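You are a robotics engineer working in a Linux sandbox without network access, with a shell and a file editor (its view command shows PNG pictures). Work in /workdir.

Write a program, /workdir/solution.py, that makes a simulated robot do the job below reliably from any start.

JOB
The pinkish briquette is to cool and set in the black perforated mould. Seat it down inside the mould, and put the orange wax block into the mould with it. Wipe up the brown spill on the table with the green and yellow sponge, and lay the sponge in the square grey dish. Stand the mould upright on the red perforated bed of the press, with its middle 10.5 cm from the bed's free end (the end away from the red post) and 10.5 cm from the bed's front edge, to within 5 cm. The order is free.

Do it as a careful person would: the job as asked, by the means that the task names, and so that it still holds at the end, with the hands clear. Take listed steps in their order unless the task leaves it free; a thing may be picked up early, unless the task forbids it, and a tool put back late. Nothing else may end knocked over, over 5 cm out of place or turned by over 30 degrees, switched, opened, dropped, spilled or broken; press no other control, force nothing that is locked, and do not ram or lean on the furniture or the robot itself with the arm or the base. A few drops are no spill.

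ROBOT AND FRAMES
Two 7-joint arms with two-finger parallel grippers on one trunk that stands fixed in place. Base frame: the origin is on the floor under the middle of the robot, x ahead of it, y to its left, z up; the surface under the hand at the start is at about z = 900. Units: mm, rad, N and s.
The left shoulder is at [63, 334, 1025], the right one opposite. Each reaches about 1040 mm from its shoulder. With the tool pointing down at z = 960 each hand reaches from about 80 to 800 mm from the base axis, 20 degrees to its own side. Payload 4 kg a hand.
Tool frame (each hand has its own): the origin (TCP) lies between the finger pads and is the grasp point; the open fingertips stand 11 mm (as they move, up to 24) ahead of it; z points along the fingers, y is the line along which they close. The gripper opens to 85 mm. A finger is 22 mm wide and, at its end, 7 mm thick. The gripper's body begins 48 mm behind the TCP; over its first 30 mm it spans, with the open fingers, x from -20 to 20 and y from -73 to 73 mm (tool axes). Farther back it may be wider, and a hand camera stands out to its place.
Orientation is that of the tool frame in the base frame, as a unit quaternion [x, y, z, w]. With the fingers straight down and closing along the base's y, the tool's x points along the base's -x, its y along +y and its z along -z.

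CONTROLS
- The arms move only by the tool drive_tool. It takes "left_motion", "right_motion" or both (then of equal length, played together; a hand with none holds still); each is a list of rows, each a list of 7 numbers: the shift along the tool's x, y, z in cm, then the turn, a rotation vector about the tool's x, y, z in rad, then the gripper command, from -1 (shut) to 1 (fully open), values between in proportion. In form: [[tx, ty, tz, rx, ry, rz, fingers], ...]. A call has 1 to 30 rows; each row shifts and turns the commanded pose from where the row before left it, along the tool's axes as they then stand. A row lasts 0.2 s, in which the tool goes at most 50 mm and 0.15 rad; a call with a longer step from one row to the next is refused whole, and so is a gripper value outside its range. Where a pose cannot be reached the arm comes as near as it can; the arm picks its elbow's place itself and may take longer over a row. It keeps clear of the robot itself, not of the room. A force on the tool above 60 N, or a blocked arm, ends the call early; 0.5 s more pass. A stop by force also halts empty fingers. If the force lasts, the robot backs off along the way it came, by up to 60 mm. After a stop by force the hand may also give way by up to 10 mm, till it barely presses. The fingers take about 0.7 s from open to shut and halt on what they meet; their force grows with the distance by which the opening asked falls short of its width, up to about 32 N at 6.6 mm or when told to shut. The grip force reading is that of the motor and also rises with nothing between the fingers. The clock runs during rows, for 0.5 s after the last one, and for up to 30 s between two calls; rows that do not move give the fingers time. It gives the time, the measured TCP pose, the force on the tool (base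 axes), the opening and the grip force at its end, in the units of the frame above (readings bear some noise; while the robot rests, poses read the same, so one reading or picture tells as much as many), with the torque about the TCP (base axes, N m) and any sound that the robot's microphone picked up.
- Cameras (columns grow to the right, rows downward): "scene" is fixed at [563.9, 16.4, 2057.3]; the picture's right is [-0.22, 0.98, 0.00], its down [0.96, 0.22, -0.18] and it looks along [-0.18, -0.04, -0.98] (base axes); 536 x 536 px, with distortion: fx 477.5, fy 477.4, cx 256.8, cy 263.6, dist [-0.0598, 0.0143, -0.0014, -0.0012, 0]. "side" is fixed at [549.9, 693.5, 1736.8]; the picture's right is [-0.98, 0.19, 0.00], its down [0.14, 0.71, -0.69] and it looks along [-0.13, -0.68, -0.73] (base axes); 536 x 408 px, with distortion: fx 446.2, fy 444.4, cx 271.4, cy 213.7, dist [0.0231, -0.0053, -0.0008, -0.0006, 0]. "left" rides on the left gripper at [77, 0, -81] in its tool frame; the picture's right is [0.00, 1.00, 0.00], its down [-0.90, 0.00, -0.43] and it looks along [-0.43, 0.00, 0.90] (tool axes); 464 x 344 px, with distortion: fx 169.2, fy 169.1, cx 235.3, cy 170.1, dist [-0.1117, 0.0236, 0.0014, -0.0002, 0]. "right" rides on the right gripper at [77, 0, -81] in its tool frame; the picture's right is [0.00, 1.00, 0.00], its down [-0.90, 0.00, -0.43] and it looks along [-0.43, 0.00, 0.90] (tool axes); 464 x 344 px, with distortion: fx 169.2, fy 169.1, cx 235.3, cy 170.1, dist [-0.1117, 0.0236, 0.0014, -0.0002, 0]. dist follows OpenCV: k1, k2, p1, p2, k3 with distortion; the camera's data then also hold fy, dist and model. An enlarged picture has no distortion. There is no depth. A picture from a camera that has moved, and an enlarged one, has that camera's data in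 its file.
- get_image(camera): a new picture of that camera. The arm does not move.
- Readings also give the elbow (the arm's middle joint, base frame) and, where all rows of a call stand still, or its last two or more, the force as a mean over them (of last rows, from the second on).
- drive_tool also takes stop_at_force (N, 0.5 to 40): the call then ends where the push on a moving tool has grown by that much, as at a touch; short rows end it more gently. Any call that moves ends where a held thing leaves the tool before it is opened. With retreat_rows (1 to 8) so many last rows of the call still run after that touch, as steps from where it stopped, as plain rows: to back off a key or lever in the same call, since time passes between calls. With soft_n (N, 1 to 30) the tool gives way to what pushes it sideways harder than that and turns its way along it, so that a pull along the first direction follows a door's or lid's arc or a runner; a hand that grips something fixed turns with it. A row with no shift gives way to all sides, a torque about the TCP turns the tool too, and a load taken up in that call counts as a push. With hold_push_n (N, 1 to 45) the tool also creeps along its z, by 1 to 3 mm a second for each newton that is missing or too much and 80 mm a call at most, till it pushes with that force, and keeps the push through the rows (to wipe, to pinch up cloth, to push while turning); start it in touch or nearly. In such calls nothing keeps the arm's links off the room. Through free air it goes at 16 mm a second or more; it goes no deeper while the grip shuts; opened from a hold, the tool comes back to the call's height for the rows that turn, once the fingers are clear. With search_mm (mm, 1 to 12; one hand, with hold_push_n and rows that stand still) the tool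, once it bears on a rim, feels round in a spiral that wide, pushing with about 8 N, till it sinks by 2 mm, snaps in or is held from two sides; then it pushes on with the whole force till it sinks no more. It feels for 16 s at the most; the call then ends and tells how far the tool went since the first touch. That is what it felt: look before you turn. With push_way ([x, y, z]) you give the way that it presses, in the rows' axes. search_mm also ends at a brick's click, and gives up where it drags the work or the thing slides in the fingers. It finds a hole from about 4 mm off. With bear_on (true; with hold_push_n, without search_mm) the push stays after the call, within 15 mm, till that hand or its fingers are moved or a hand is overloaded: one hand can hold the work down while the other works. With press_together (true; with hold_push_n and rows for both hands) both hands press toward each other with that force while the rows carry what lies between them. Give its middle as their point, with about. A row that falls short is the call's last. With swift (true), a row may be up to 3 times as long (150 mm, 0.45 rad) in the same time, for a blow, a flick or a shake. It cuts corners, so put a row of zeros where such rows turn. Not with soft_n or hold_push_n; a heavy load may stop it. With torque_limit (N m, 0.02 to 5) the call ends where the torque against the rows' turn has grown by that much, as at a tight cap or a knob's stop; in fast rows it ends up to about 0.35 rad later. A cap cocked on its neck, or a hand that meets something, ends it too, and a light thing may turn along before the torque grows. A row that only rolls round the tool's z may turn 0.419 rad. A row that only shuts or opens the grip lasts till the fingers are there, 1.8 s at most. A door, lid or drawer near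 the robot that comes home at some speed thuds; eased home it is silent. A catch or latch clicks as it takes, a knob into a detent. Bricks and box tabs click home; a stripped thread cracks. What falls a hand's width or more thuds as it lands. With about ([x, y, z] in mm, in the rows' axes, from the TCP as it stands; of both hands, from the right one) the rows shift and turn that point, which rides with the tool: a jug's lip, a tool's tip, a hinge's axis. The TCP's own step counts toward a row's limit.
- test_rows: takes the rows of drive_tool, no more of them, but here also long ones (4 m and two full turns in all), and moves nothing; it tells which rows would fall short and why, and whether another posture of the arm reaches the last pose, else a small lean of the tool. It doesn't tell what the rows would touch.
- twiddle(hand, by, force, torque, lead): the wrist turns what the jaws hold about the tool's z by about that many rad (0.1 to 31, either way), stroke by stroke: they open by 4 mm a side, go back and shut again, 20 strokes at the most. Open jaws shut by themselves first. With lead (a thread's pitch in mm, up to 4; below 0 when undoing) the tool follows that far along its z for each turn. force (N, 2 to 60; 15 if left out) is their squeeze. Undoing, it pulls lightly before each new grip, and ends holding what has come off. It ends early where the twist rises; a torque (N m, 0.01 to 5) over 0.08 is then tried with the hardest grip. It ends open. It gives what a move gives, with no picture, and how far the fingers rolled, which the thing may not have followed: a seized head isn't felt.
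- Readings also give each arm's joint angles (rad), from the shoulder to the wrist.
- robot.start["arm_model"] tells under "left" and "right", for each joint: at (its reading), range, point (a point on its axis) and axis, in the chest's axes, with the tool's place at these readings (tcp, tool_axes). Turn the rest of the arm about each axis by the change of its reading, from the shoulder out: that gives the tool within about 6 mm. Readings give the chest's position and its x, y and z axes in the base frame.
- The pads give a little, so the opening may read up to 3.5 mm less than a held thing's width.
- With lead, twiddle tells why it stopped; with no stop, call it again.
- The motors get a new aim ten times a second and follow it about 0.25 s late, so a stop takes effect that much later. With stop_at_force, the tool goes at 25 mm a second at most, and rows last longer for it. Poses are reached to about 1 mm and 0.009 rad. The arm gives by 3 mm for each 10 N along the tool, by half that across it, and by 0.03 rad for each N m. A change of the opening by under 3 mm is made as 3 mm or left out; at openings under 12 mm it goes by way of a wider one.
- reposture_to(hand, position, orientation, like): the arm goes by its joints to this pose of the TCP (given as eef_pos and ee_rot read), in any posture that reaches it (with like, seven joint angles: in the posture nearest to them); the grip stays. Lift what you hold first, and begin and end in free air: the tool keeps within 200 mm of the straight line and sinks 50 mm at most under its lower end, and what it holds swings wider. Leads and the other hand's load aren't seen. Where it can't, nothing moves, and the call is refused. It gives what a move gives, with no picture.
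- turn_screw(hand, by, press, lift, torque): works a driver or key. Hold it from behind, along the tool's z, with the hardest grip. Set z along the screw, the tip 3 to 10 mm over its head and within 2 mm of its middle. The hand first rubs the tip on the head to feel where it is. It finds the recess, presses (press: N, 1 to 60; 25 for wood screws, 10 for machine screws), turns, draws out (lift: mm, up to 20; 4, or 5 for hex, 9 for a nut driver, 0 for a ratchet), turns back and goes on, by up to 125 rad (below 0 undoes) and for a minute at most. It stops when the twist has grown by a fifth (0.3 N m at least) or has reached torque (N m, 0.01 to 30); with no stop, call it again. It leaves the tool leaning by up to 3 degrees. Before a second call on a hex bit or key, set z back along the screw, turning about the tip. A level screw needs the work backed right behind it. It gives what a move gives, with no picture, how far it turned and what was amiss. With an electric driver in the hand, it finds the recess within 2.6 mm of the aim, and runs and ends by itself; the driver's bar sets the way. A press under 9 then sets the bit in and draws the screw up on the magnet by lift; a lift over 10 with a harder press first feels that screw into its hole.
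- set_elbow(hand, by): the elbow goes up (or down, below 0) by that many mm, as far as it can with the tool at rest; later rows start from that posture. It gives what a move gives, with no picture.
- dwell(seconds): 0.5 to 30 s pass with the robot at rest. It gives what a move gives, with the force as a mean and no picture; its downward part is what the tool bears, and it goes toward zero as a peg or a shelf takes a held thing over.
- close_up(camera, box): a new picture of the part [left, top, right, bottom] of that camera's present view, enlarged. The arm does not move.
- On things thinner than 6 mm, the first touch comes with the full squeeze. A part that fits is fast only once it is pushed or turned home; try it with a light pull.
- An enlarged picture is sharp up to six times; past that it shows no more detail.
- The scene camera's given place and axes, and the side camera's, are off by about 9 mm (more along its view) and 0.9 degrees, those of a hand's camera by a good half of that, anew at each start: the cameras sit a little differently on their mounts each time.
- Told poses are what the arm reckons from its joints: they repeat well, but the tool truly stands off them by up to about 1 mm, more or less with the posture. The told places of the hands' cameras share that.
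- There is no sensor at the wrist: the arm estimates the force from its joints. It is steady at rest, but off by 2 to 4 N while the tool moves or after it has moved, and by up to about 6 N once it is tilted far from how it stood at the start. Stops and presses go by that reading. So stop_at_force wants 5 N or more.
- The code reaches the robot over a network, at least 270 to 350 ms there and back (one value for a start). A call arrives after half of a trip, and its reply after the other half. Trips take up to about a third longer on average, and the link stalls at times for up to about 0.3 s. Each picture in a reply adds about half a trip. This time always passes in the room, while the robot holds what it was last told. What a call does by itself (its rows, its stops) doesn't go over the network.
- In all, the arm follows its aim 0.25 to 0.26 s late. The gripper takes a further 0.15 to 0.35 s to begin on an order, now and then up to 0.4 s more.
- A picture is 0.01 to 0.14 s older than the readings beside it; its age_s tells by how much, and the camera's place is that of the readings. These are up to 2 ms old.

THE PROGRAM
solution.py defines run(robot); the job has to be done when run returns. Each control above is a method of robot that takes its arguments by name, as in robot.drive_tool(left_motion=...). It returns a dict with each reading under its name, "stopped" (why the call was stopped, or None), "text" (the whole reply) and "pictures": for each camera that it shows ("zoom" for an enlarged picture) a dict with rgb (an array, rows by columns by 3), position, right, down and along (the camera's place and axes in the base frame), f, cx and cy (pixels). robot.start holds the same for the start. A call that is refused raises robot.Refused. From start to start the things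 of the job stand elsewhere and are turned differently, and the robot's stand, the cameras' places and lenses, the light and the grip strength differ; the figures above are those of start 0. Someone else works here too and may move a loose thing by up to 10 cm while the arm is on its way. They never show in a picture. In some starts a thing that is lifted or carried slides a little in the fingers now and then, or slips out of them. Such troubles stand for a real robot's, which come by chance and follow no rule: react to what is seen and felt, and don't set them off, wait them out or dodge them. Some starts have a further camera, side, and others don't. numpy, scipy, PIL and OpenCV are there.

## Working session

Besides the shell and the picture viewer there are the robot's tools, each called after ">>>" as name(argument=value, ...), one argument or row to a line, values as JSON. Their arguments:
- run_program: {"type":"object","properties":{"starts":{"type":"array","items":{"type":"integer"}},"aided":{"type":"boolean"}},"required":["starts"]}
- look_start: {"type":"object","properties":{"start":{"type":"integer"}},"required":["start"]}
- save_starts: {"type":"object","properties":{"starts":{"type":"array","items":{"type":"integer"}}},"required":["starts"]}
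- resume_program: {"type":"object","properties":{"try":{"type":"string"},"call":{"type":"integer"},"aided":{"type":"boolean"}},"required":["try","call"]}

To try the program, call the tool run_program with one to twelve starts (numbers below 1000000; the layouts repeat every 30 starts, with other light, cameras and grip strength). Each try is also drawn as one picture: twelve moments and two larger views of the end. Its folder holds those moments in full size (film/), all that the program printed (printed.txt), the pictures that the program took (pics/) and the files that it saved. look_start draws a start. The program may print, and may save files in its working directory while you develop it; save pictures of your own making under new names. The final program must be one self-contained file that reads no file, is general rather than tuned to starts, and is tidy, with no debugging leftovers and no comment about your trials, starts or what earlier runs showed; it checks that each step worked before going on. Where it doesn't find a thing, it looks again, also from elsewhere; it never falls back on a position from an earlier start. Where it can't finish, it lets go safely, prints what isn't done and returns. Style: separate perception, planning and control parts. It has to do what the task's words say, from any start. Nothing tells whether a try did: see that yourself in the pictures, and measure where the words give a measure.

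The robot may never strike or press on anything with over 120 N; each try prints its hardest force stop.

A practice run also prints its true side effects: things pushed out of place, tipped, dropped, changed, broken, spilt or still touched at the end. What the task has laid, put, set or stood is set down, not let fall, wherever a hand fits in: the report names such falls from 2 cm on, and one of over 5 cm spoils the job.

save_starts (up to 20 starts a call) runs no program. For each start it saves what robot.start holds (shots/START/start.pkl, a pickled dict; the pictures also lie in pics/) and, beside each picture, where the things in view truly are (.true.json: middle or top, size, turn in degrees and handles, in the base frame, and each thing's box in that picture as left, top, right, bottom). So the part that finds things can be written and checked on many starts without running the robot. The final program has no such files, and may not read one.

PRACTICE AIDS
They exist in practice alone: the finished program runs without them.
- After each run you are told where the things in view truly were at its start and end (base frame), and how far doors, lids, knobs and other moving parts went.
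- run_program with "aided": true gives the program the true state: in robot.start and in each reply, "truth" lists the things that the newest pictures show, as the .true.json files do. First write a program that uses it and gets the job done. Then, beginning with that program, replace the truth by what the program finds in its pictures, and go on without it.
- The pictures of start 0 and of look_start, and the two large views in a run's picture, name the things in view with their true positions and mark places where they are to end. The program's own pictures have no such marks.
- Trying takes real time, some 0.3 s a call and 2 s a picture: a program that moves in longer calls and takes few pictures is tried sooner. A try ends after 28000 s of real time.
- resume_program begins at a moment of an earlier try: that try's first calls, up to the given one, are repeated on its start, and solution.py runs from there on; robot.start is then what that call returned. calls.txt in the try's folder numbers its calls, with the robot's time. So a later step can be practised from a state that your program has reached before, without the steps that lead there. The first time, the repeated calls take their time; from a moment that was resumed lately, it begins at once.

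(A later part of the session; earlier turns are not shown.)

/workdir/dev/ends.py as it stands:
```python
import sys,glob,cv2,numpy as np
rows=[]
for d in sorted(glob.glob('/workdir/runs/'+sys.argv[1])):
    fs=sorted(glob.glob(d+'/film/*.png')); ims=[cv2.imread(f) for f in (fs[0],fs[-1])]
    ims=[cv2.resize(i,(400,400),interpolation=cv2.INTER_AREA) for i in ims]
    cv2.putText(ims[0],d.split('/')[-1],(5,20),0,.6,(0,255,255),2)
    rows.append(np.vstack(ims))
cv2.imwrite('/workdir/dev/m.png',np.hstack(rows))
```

View /workdir/dev/m.png

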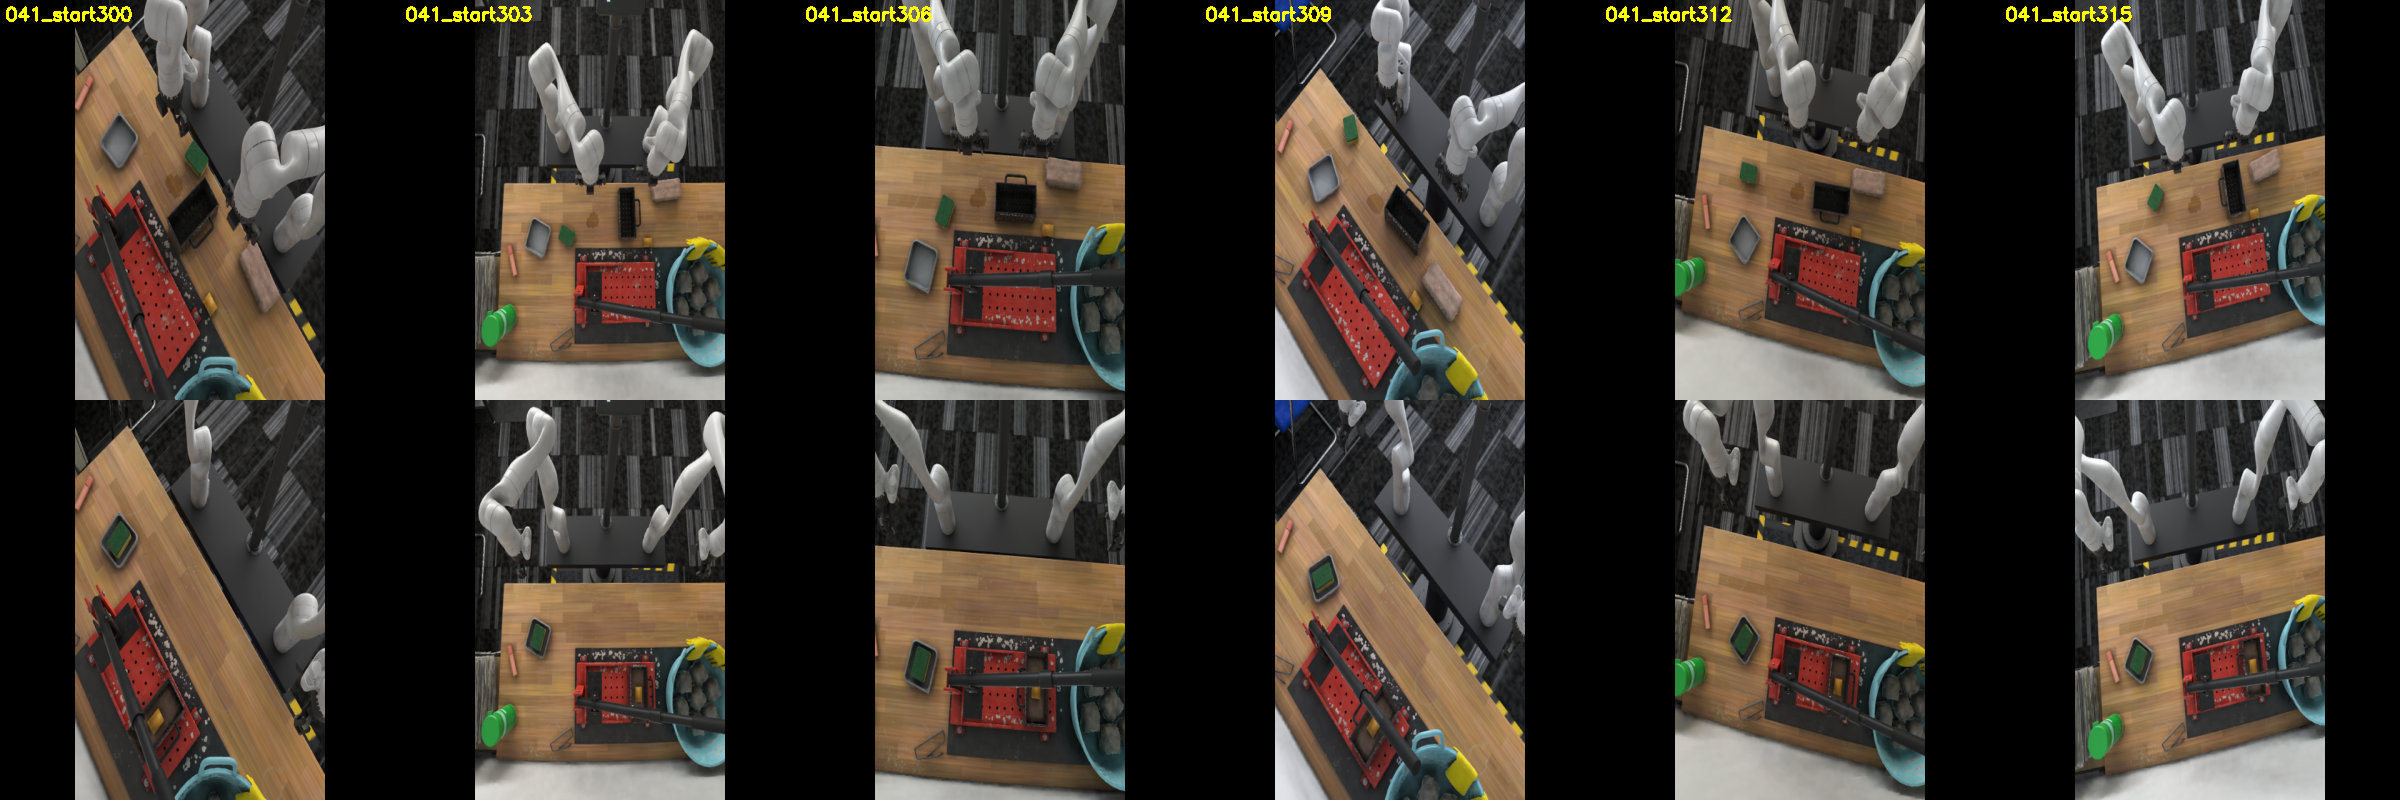

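>>> run_program(
  starts=[318,321,324,327,331,334],
)

```text
start 318: the program ran to its end; ended at 463 s after 232 calls; force stops 0; side effects: none; picture: runs/042_start318/film.png
truly, at the start (base frame, mm): wet paper briquette middle [390.0, 320.0, 928.0], turned 0.0 degrees; briquette mould middle [400.0, 80.0, 950.0], turned 0.0 degrees; wax block middle [490.0, 250.0, 911.0], turned -90.0 degrees; sponge middle [287.0, -329.0, 916.0]; clip dish middle [626.0, -445.0, 912.0], turned 134.0 degrees; press loading bed top [680.0, 155.0, 945.0], turned -90.0 degrees; briquette press lever middle [680.0, 90.0, 1324.0], turned to -0.0 degrees (shut 0.0, open 38.0); briquette press ram middle [680.0, -95.0, 1092.0], slid to 0.0 (shut -2.0, open 50.0)
truly, at the end (base frame, mm): wet paper briquette middle [678.0, 169.0, 977.0], turned -90.0 degrees; briquette mould middle [678.0, 153.0, 995.0], turned 90.0 degrees; wax block middle [680.0, 174.0, 1017.0], turned 180.0 degrees; sponge middle [626.0, -445.0, 920.0]; clip dish middle [626.0, -445.0, 912.0], turned 134.0 degrees; press loading bed top [680.0, 155.0, 945.0], turned -90.0 degrees; rubber glove middle [510.0, 513.0, 1028.0], its own corners [[547.0, 567.0, 973.0], [555.0, 469.0, 973.0], [485.0, 480.0, 952.0], [474.0, 558.0, 975.0]], 35% lying open; rubber glove middle [545.0, 642.0, 1026.0], its own corners [[546.0, 695.0, 979.0], [490.0, 617.0, 981.0], [545.0, 589.0, 959.0], [592.0, 654.0, 942.0]], 32% lying open; pulp wad middle [615.0, 550.0, 952.0], turned -54.0 degrees; wax marker middle [562.0, -624.0, 913.0], turned -158.0 degrees; pulp wad middle [645.0, 455.0, 952.0], turned -83.0 degrees
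truly, parts that move: briquette press lever turns from 0 (shut) to 38 (open) degrees: -0 at the start, -0 to -0 on the way, -0 at the end; briquette press ram slides from -2 (shut) to 50 (open) mm: 0 at the start, 0 to 0 on the way, 0 at the end; wipes tub lid turns from 0 (shut) to 120 (open) degrees: -0 at the start, -0 to -0 on the way, -0 at the end

start 321: the program ran to its end; ended at 453 s after 230 calls; force stops 0; side effects: none; picture: runs/042_start321/film.png
truly, at the start (base frame, mm): wet paper briquette middle [390.0, 370.0, 928.0], turned 0.0 degrees; briquette mould middle [400.0, 130.0, 950.0], turned 0.0 degrees; wax block middle [490.0, 300.0, 911.0], turned -90.0 degrees; sponge middle [307.0, -187.0, 916.0]; clip dish middle [670.0, -368.0, 912.0], turned -93.0 degrees; press loading bed top [680.0, 205.0, 945.0], turned -90.0 degrees; briquette press ram middle [680.0, -45.0, 1092.0], slid to 0.0 (shut -2.0, open 50.0); briquette press lever middle [680.0, 140.0, 1324.0], turned to -0.0 degrees (shut 0.0, open 38.0)
truly, at the end (base frame, mm): wet paper briquette middle [676.0, 225.0, 977.0], turned -91.0 degrees; briquette mould middle [677.0, 204.0, 995.0], turned 90.0 degrees; wax block middle [677.0, 224.0, 1017.0], turned 179.0 degrees; sponge middle [671.0, -370.0, 920.0]; clip dish middle [669.0, -368.0, 912.0], turned -93.0 degrees; press loading bed top [680.0, 205.0, 945.0], turned -90.0 degrees; rubber glove middle [510.0, 563.0, 1028.0], its own corners [[547.0, 617.0, 973.0], [555.0, 519.0, 973.0], [485.0, 530.0, 952.0], [474.0, 608.0, 975.0]], 35% lying open; rubber glove middle [545.0, 692.0, 1026.0], its own corners [[546.0, 745.0, 979.0], [490.0, 667.0, 981.0], [545.0, 639.0, 959.0], [592.0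, 704.0, 942.0]], 32% lying open; wax marker middle [562.0, -574.0, 913.0], turned -158.0 degrees; pulp wad middle [615.0, 600.0, 952.0], turned -54.0 degrees; pulp wad middle [645.0, 505.0, 952.0], turned -83.0 degrees
truly, parts that move: briquette press ram slides from -2 (shut) to 50 (open) mm: 0 at the start, 0 to 0 on the way, 0 at the end; briquette press lever turns from 0 (shut) to 38 (open) degrees: -0 at the start, -0 to -0 on the way, -0 at the end; wipes tub lid turns from 0 (shut) to 120 (open) degrees: -0 at the start, -0 to -0 on the way, -0 at the end

start 324: the program ran to its end; ended at 435 s after 241 calls; force stops 0; side effects: none; picture: runs/042_start324/film.png
truly, at the start (base frame, mm): wet paper briquette middle [440.0, 270.0, 928.0], turned 0.0 degrees; briquette mould middle [411.0, 1.0, 950.0], turned -178.0 degrees; wax block middle [540.0, 200.0, 911.0], turned -90.0 degrees; sponge middle [366.0, -273.0, 916.0]; clip dish middle [470.0, -537.0, 912.0], turned 106.0 degrees; press loading bed top [730.0, 105.0, 945.0], turned -90.0 degrees; briquette press lever middle [730.0, 40.0, 1324.0], turned to -0.0 degrees (shut 0.0, open 38.0); briquette press ram middle [730.0, -145.0, 1092.0], slid to 0.0 (shut -2.0, open 50.0); rubber glove middle [560.0, 463.0, 1028.0], its own corners [[597.0, 517.0, 973.0], [605.0, 419.0, 973.0], [535.0, 430.0, 952.0], [524.0, 508.0, 975.0]], 35% lying open
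truly, at the end (base frame, mm): wet paper briquette middle [722.0, 99.0, 977.0], turned -91.0 degrees; briquette mould middle [723.0, 122.0, 995.0], turned -90.0 degrees; wax block middle [726.0, 100.0, 1017.0], turned 180.0 degrees; sponge middle [469.0, -536.0, 920.0]; clip dish middle [470.0, -537.0, 912.0], turned 106.0 degrees; press loading bed top [730.0, 105.0, 945.0], turned -90.0 degrees; rubber glove middle [560.0, 463.0, 1028.0], its own corners [[597.0, 517.0, 973.0], [605.0, 419.0, 973.0], [535.0, 430.0, 952.0], [524.0, 508.0, 975.0]], 35% lying open; rubber glove middle [595.0, 592.0, 1026.0], its own corners [[596.0, 645.0, 979.0], [540.0, 567.0, 981.0], [595.0, 539.0, 959.0], [642.0, 604.0, 942.0]], 32% lying open
truly, parts that move: briquette press lever turns from 0 (shut) to 38 (open) degrees: -0 at the start, -0 to -0 on the way, -0 at the end; briquette press ram slides from -2 (shut) to 50 (open) mm: 0 at the start, 0 to 0 on the way, 0 at the end; wipes tub lid turns from 0 (shut) to 120 (open) degrees: -0 at the start, -0 to -0 on the way, -0 at the end

start 327: the program ran to its end; ended at 453 s after 232 calls; force stops 0; side effects: none; picture: runs/042_start327/film.png
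truly, at the start (base frame, mm): wet paper briquette middle [490.0, 370.0, 928.0], turned 0.0 degrees; briquette mould middle [413.0, 131.0, 950.0], turned 179.0 degrees; wax block middle [590.0, 300.0, 911.0], turned -90.0 degrees; sponge middle [525.0, -185.0, 916.0]; clip dish middle [600.0, -351.0, 912.0], turned -115.0 degrees; press loading bed top [780.0, 205.0, 945.0], turned -90.0 degrees; briquette press ram middle [780.0, -45.0, 1092.0], slid to 0.0 (shut -2.0, open 50.0)
truly, at the end (base frame, mm): wet paper briquette middle [776.0, 203.0, 977.0], turned -90.0 degrees; briquette mould middle [777.0, 224.0, 995.0], turned -90.0 degrees; wax block middle [777.0, 202.0, 1017.0], turned 180.0 degrees; sponge middle [599.0, -351.0, 920.0]; clip dish middle [600.0, -351.0, 912.0], turned -115.0 degrees; press loading bed top [780.0, 205.0, 945.0], turned -90.0 degrees; rubber glove middle [610.0, 563.0, 1028.0], its own corners [[647.0, 617.0, 973.0], [655.0, 519.0, 973.0], [585.0, 530.0, 952.0], [574.0, 608.0, 975.0]], 35% lying open
truly, parts that move: briquette press ram slides from -2 (shut) to 50 (open) mm: 0 at the start, 0 to 0 on the way, 0 at the end; briquette press lever turns from 0 (shut) to 38 (open) degrees: -0 at the start, -0 to -0 on the way, -0 at the end; wipes tub lid turns from 0 (shut) to 120 (open) degrees: -0 at the start, -0 to -0 on the way, -0 at the end

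start 331: the program ran to its end; ended at 398 s after 212 calls; force stops 0; side effects: none; picture: runs/042_start331/film.png
truly, at the start (base frame, mm): wet paper briquette middle [421.0, 430.0, 928.0], turned 171.0 degrees; briquette mould middle [488.0, 90.0, 950.0], turned -77.0 degrees; wax block middle [590.0, 300.0, 911.0], turned -90.0 degrees; sponge middle [452.0, -264.0, 916.0]; clip dish middle [437.0, -408.0, 912.0], turned 85.0 degrees; press loading bed top [780.0, 205.0, 945.0], turned -90.0 degrees
truly, at the end (base frame, mm): wet paper briquette middle [776.0, 201.0, 977.0], turned 90.0 degrees; briquette mould middle [775.0, 224.0, 995.0], turned -90.0 degrees; wax block middle [776.0, 203.0, 1017.0], turned -180.0 degrees; sponge middle [437.0, -408.0, 920.0]; clip dish middle [437.0, -408.0, 912.0], turned 85.0 degrees; press loading bed top [780.0, 205.0, 945.0], turned -90.0 degrees; rubber glove middle [610.0, 563.0, 1028.0], its own corners [[647.0, 617.0, 973.0], [655.0, 519.0, 973.0], [585.0, 530.0, 952.0], [574.0, 608.0, 975.0]], 35% lying open
truly, parts that move: briquette press ram slides from -2 (shut) to 50 (open) mm: 0 at the start, 0 to 0 on the way, 0 at the end; briquette press lever turns from 0 (shut) to 38 (open) degrees: -0 at the start, -0 to -0 on the way, -0 at the end

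start 334: the program ran to its end; ended at 421 s after 218 calls; force stops 0; side effects: none; picture: runs/042_start334/film.png
truly, at the start (base frame, mm): wet paper briquette middle [367.0, 249.0, 928.0], turned 165.0 degrees; briquette mould middle [455.0, 27.0, 950.0], turned 97.0 degrees; wax block middle [540.0, 200.0, 911.0], turned -90.0 degrees; sponge middle [381.0, -336.0, 916.0]; clip dish middle [712.0, -401.0, 912.0], turned 31.0 degrees; press loading bed top [730.0, 105.0, 945.0], turned -90.0 degrees; briquette press lever middle [730.0, 40.0, 1324.0], turned to -0.0 degrees (shut 0.0, open 38.0); briquette press ram middle [730.0, -145.0, 1092.0], slid to 0.0 (shut -2.0, open 50.0); rubber glove middle [560.0, 463.0, 1028.0], its own corners [[597.0, 517.0, 973.0], [605.0, 419.0, 973.0], [535.0, 430.0, 952.0], [524.0, 508.0, 975.0]], 35% lying open
truly, at the end (base frame, mm): wet paper briquette middle [725.0, 123.0, 977.0], turned 89.0 degrees; briquette mould middle [724.0, 104.0, 995.0], turned 90.0 degrees; wax block middle [724.0, 123.0, 1017.0], turned 179.0 degrees; sponge middle [716.0, -400.0, 920.0]; clip dish middle [711.0, -401.0, 912.0], turned 31.0 degrees; press loading bed top [730.0, 105.0, 945.0], turned -90.0 degrees; rubber glove middle [560.0, 463.0, 1028.0], its own corners [[597.0, 517.0, 973.0], [605.0, 419.0, 973.0], [535.0, 430.0, 952.0], [524.0, 508.0, 975.0]], 35% lying open; rubber glove middle [595.0, 592.0, 1026.0], its own corners [[596.0, 645.0, 979.0], [539.0, 567.0, 981.0], [595.0, 539.0, 959.0], [642.0, 604.0, 942.0]], 32% lying open
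truly, parts that move: briquette press lever turns from 0 (shut) to 38 (open) degrees: -0 at the start, -0 to -0 on the way, -0 at the end; briquette press ram slides from -2 (shut) to 50 (open) mm: 0 at the start, 0 to 0 on the way, 0 at the end; wipes tub lid turns from 0 (shut) to 120 (open) degrees: -0 at the start, -0 to -0 on the way, -0 at the end
```

```bash
cd /workdir; md5sum solution.py dev/final.py; cp solution.py dev/validated_v2.py; echo "printed:"; cat runs/04[12]_*/printed.txt; echo "calls:"; head -5 runs/042_start324/calls.txt; grep -il -E "left the tool|slid|slip|thud|blocked|leant" runs/04[12]_*/calls.txt; python3 dev/ends.py '042_*'
```

```text
4ad782205bfb2746cc16e6cc107f32e1  solution.py
4ad782205bfb2746cc16e6cc107f32e1  dev/final.py
printed:
calls:
1 0.2 s get_image
2 3.7 s drive_tool
3 4.9 s drive_tool
4 5.2 s get_image
5 7.9 s drive_tool
```

View /workdir/dev/m.png

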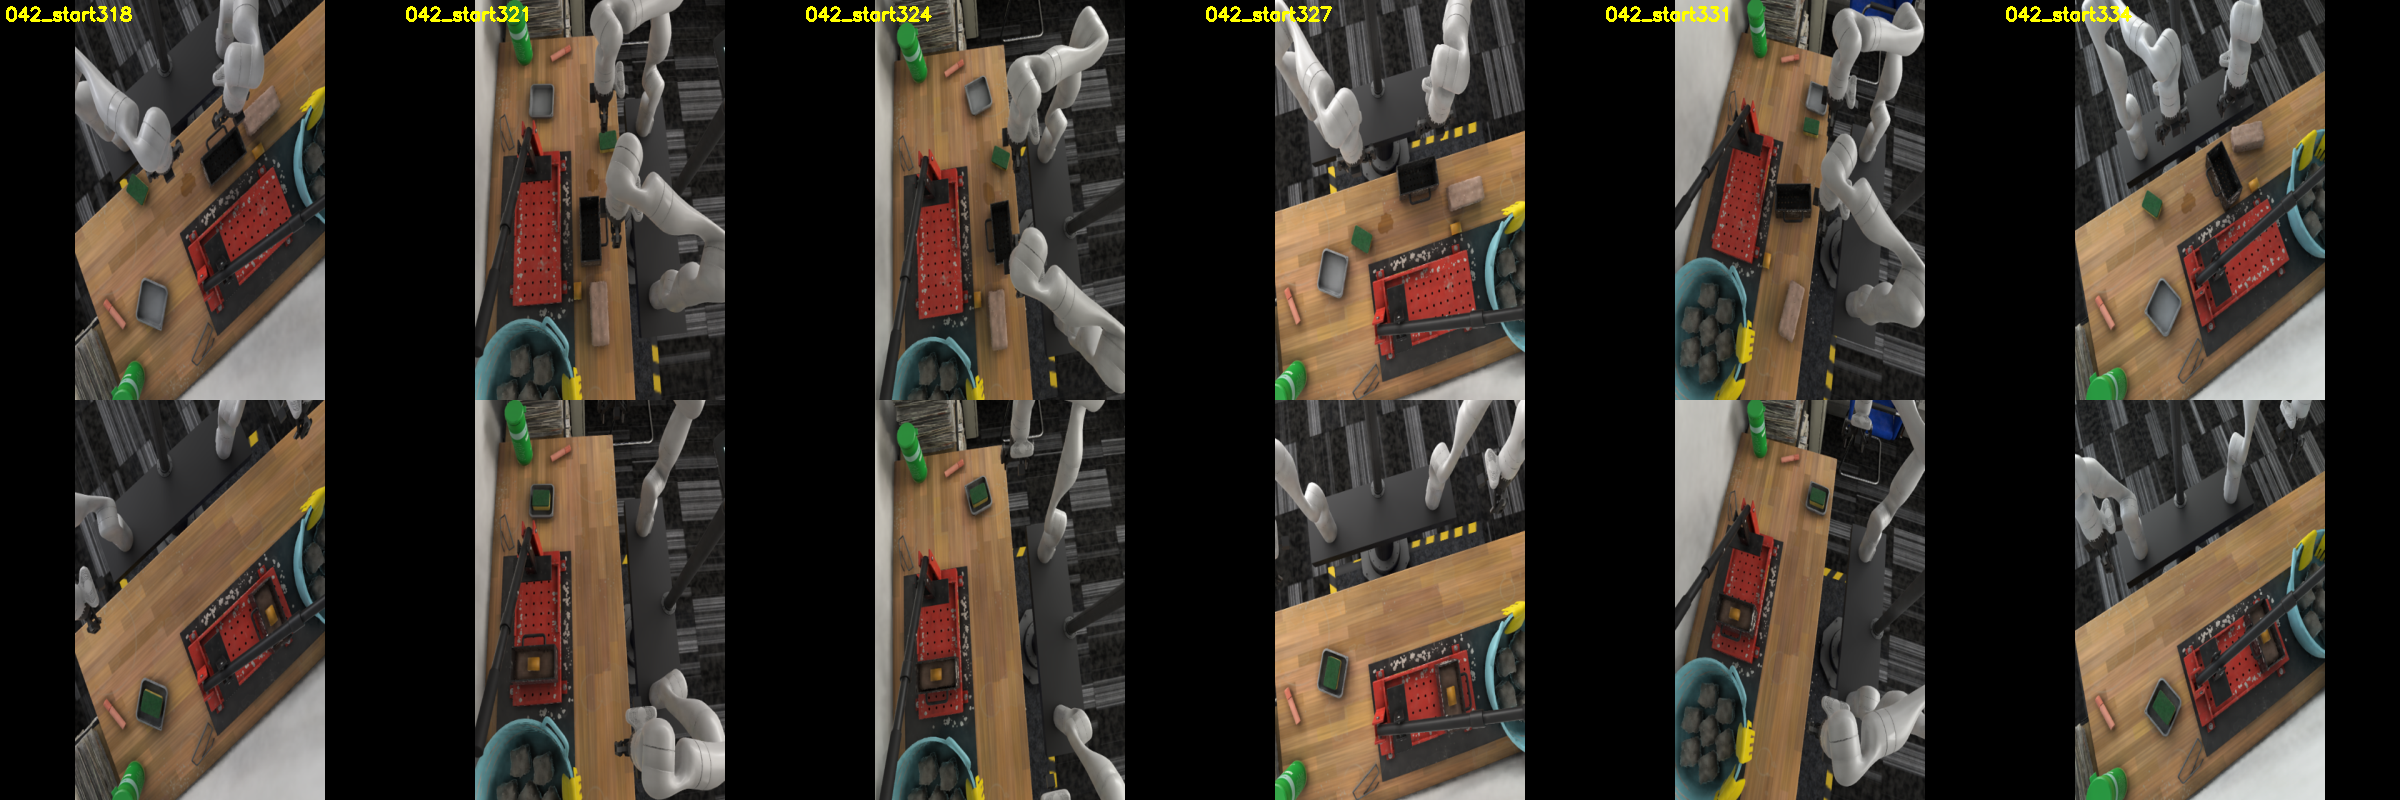

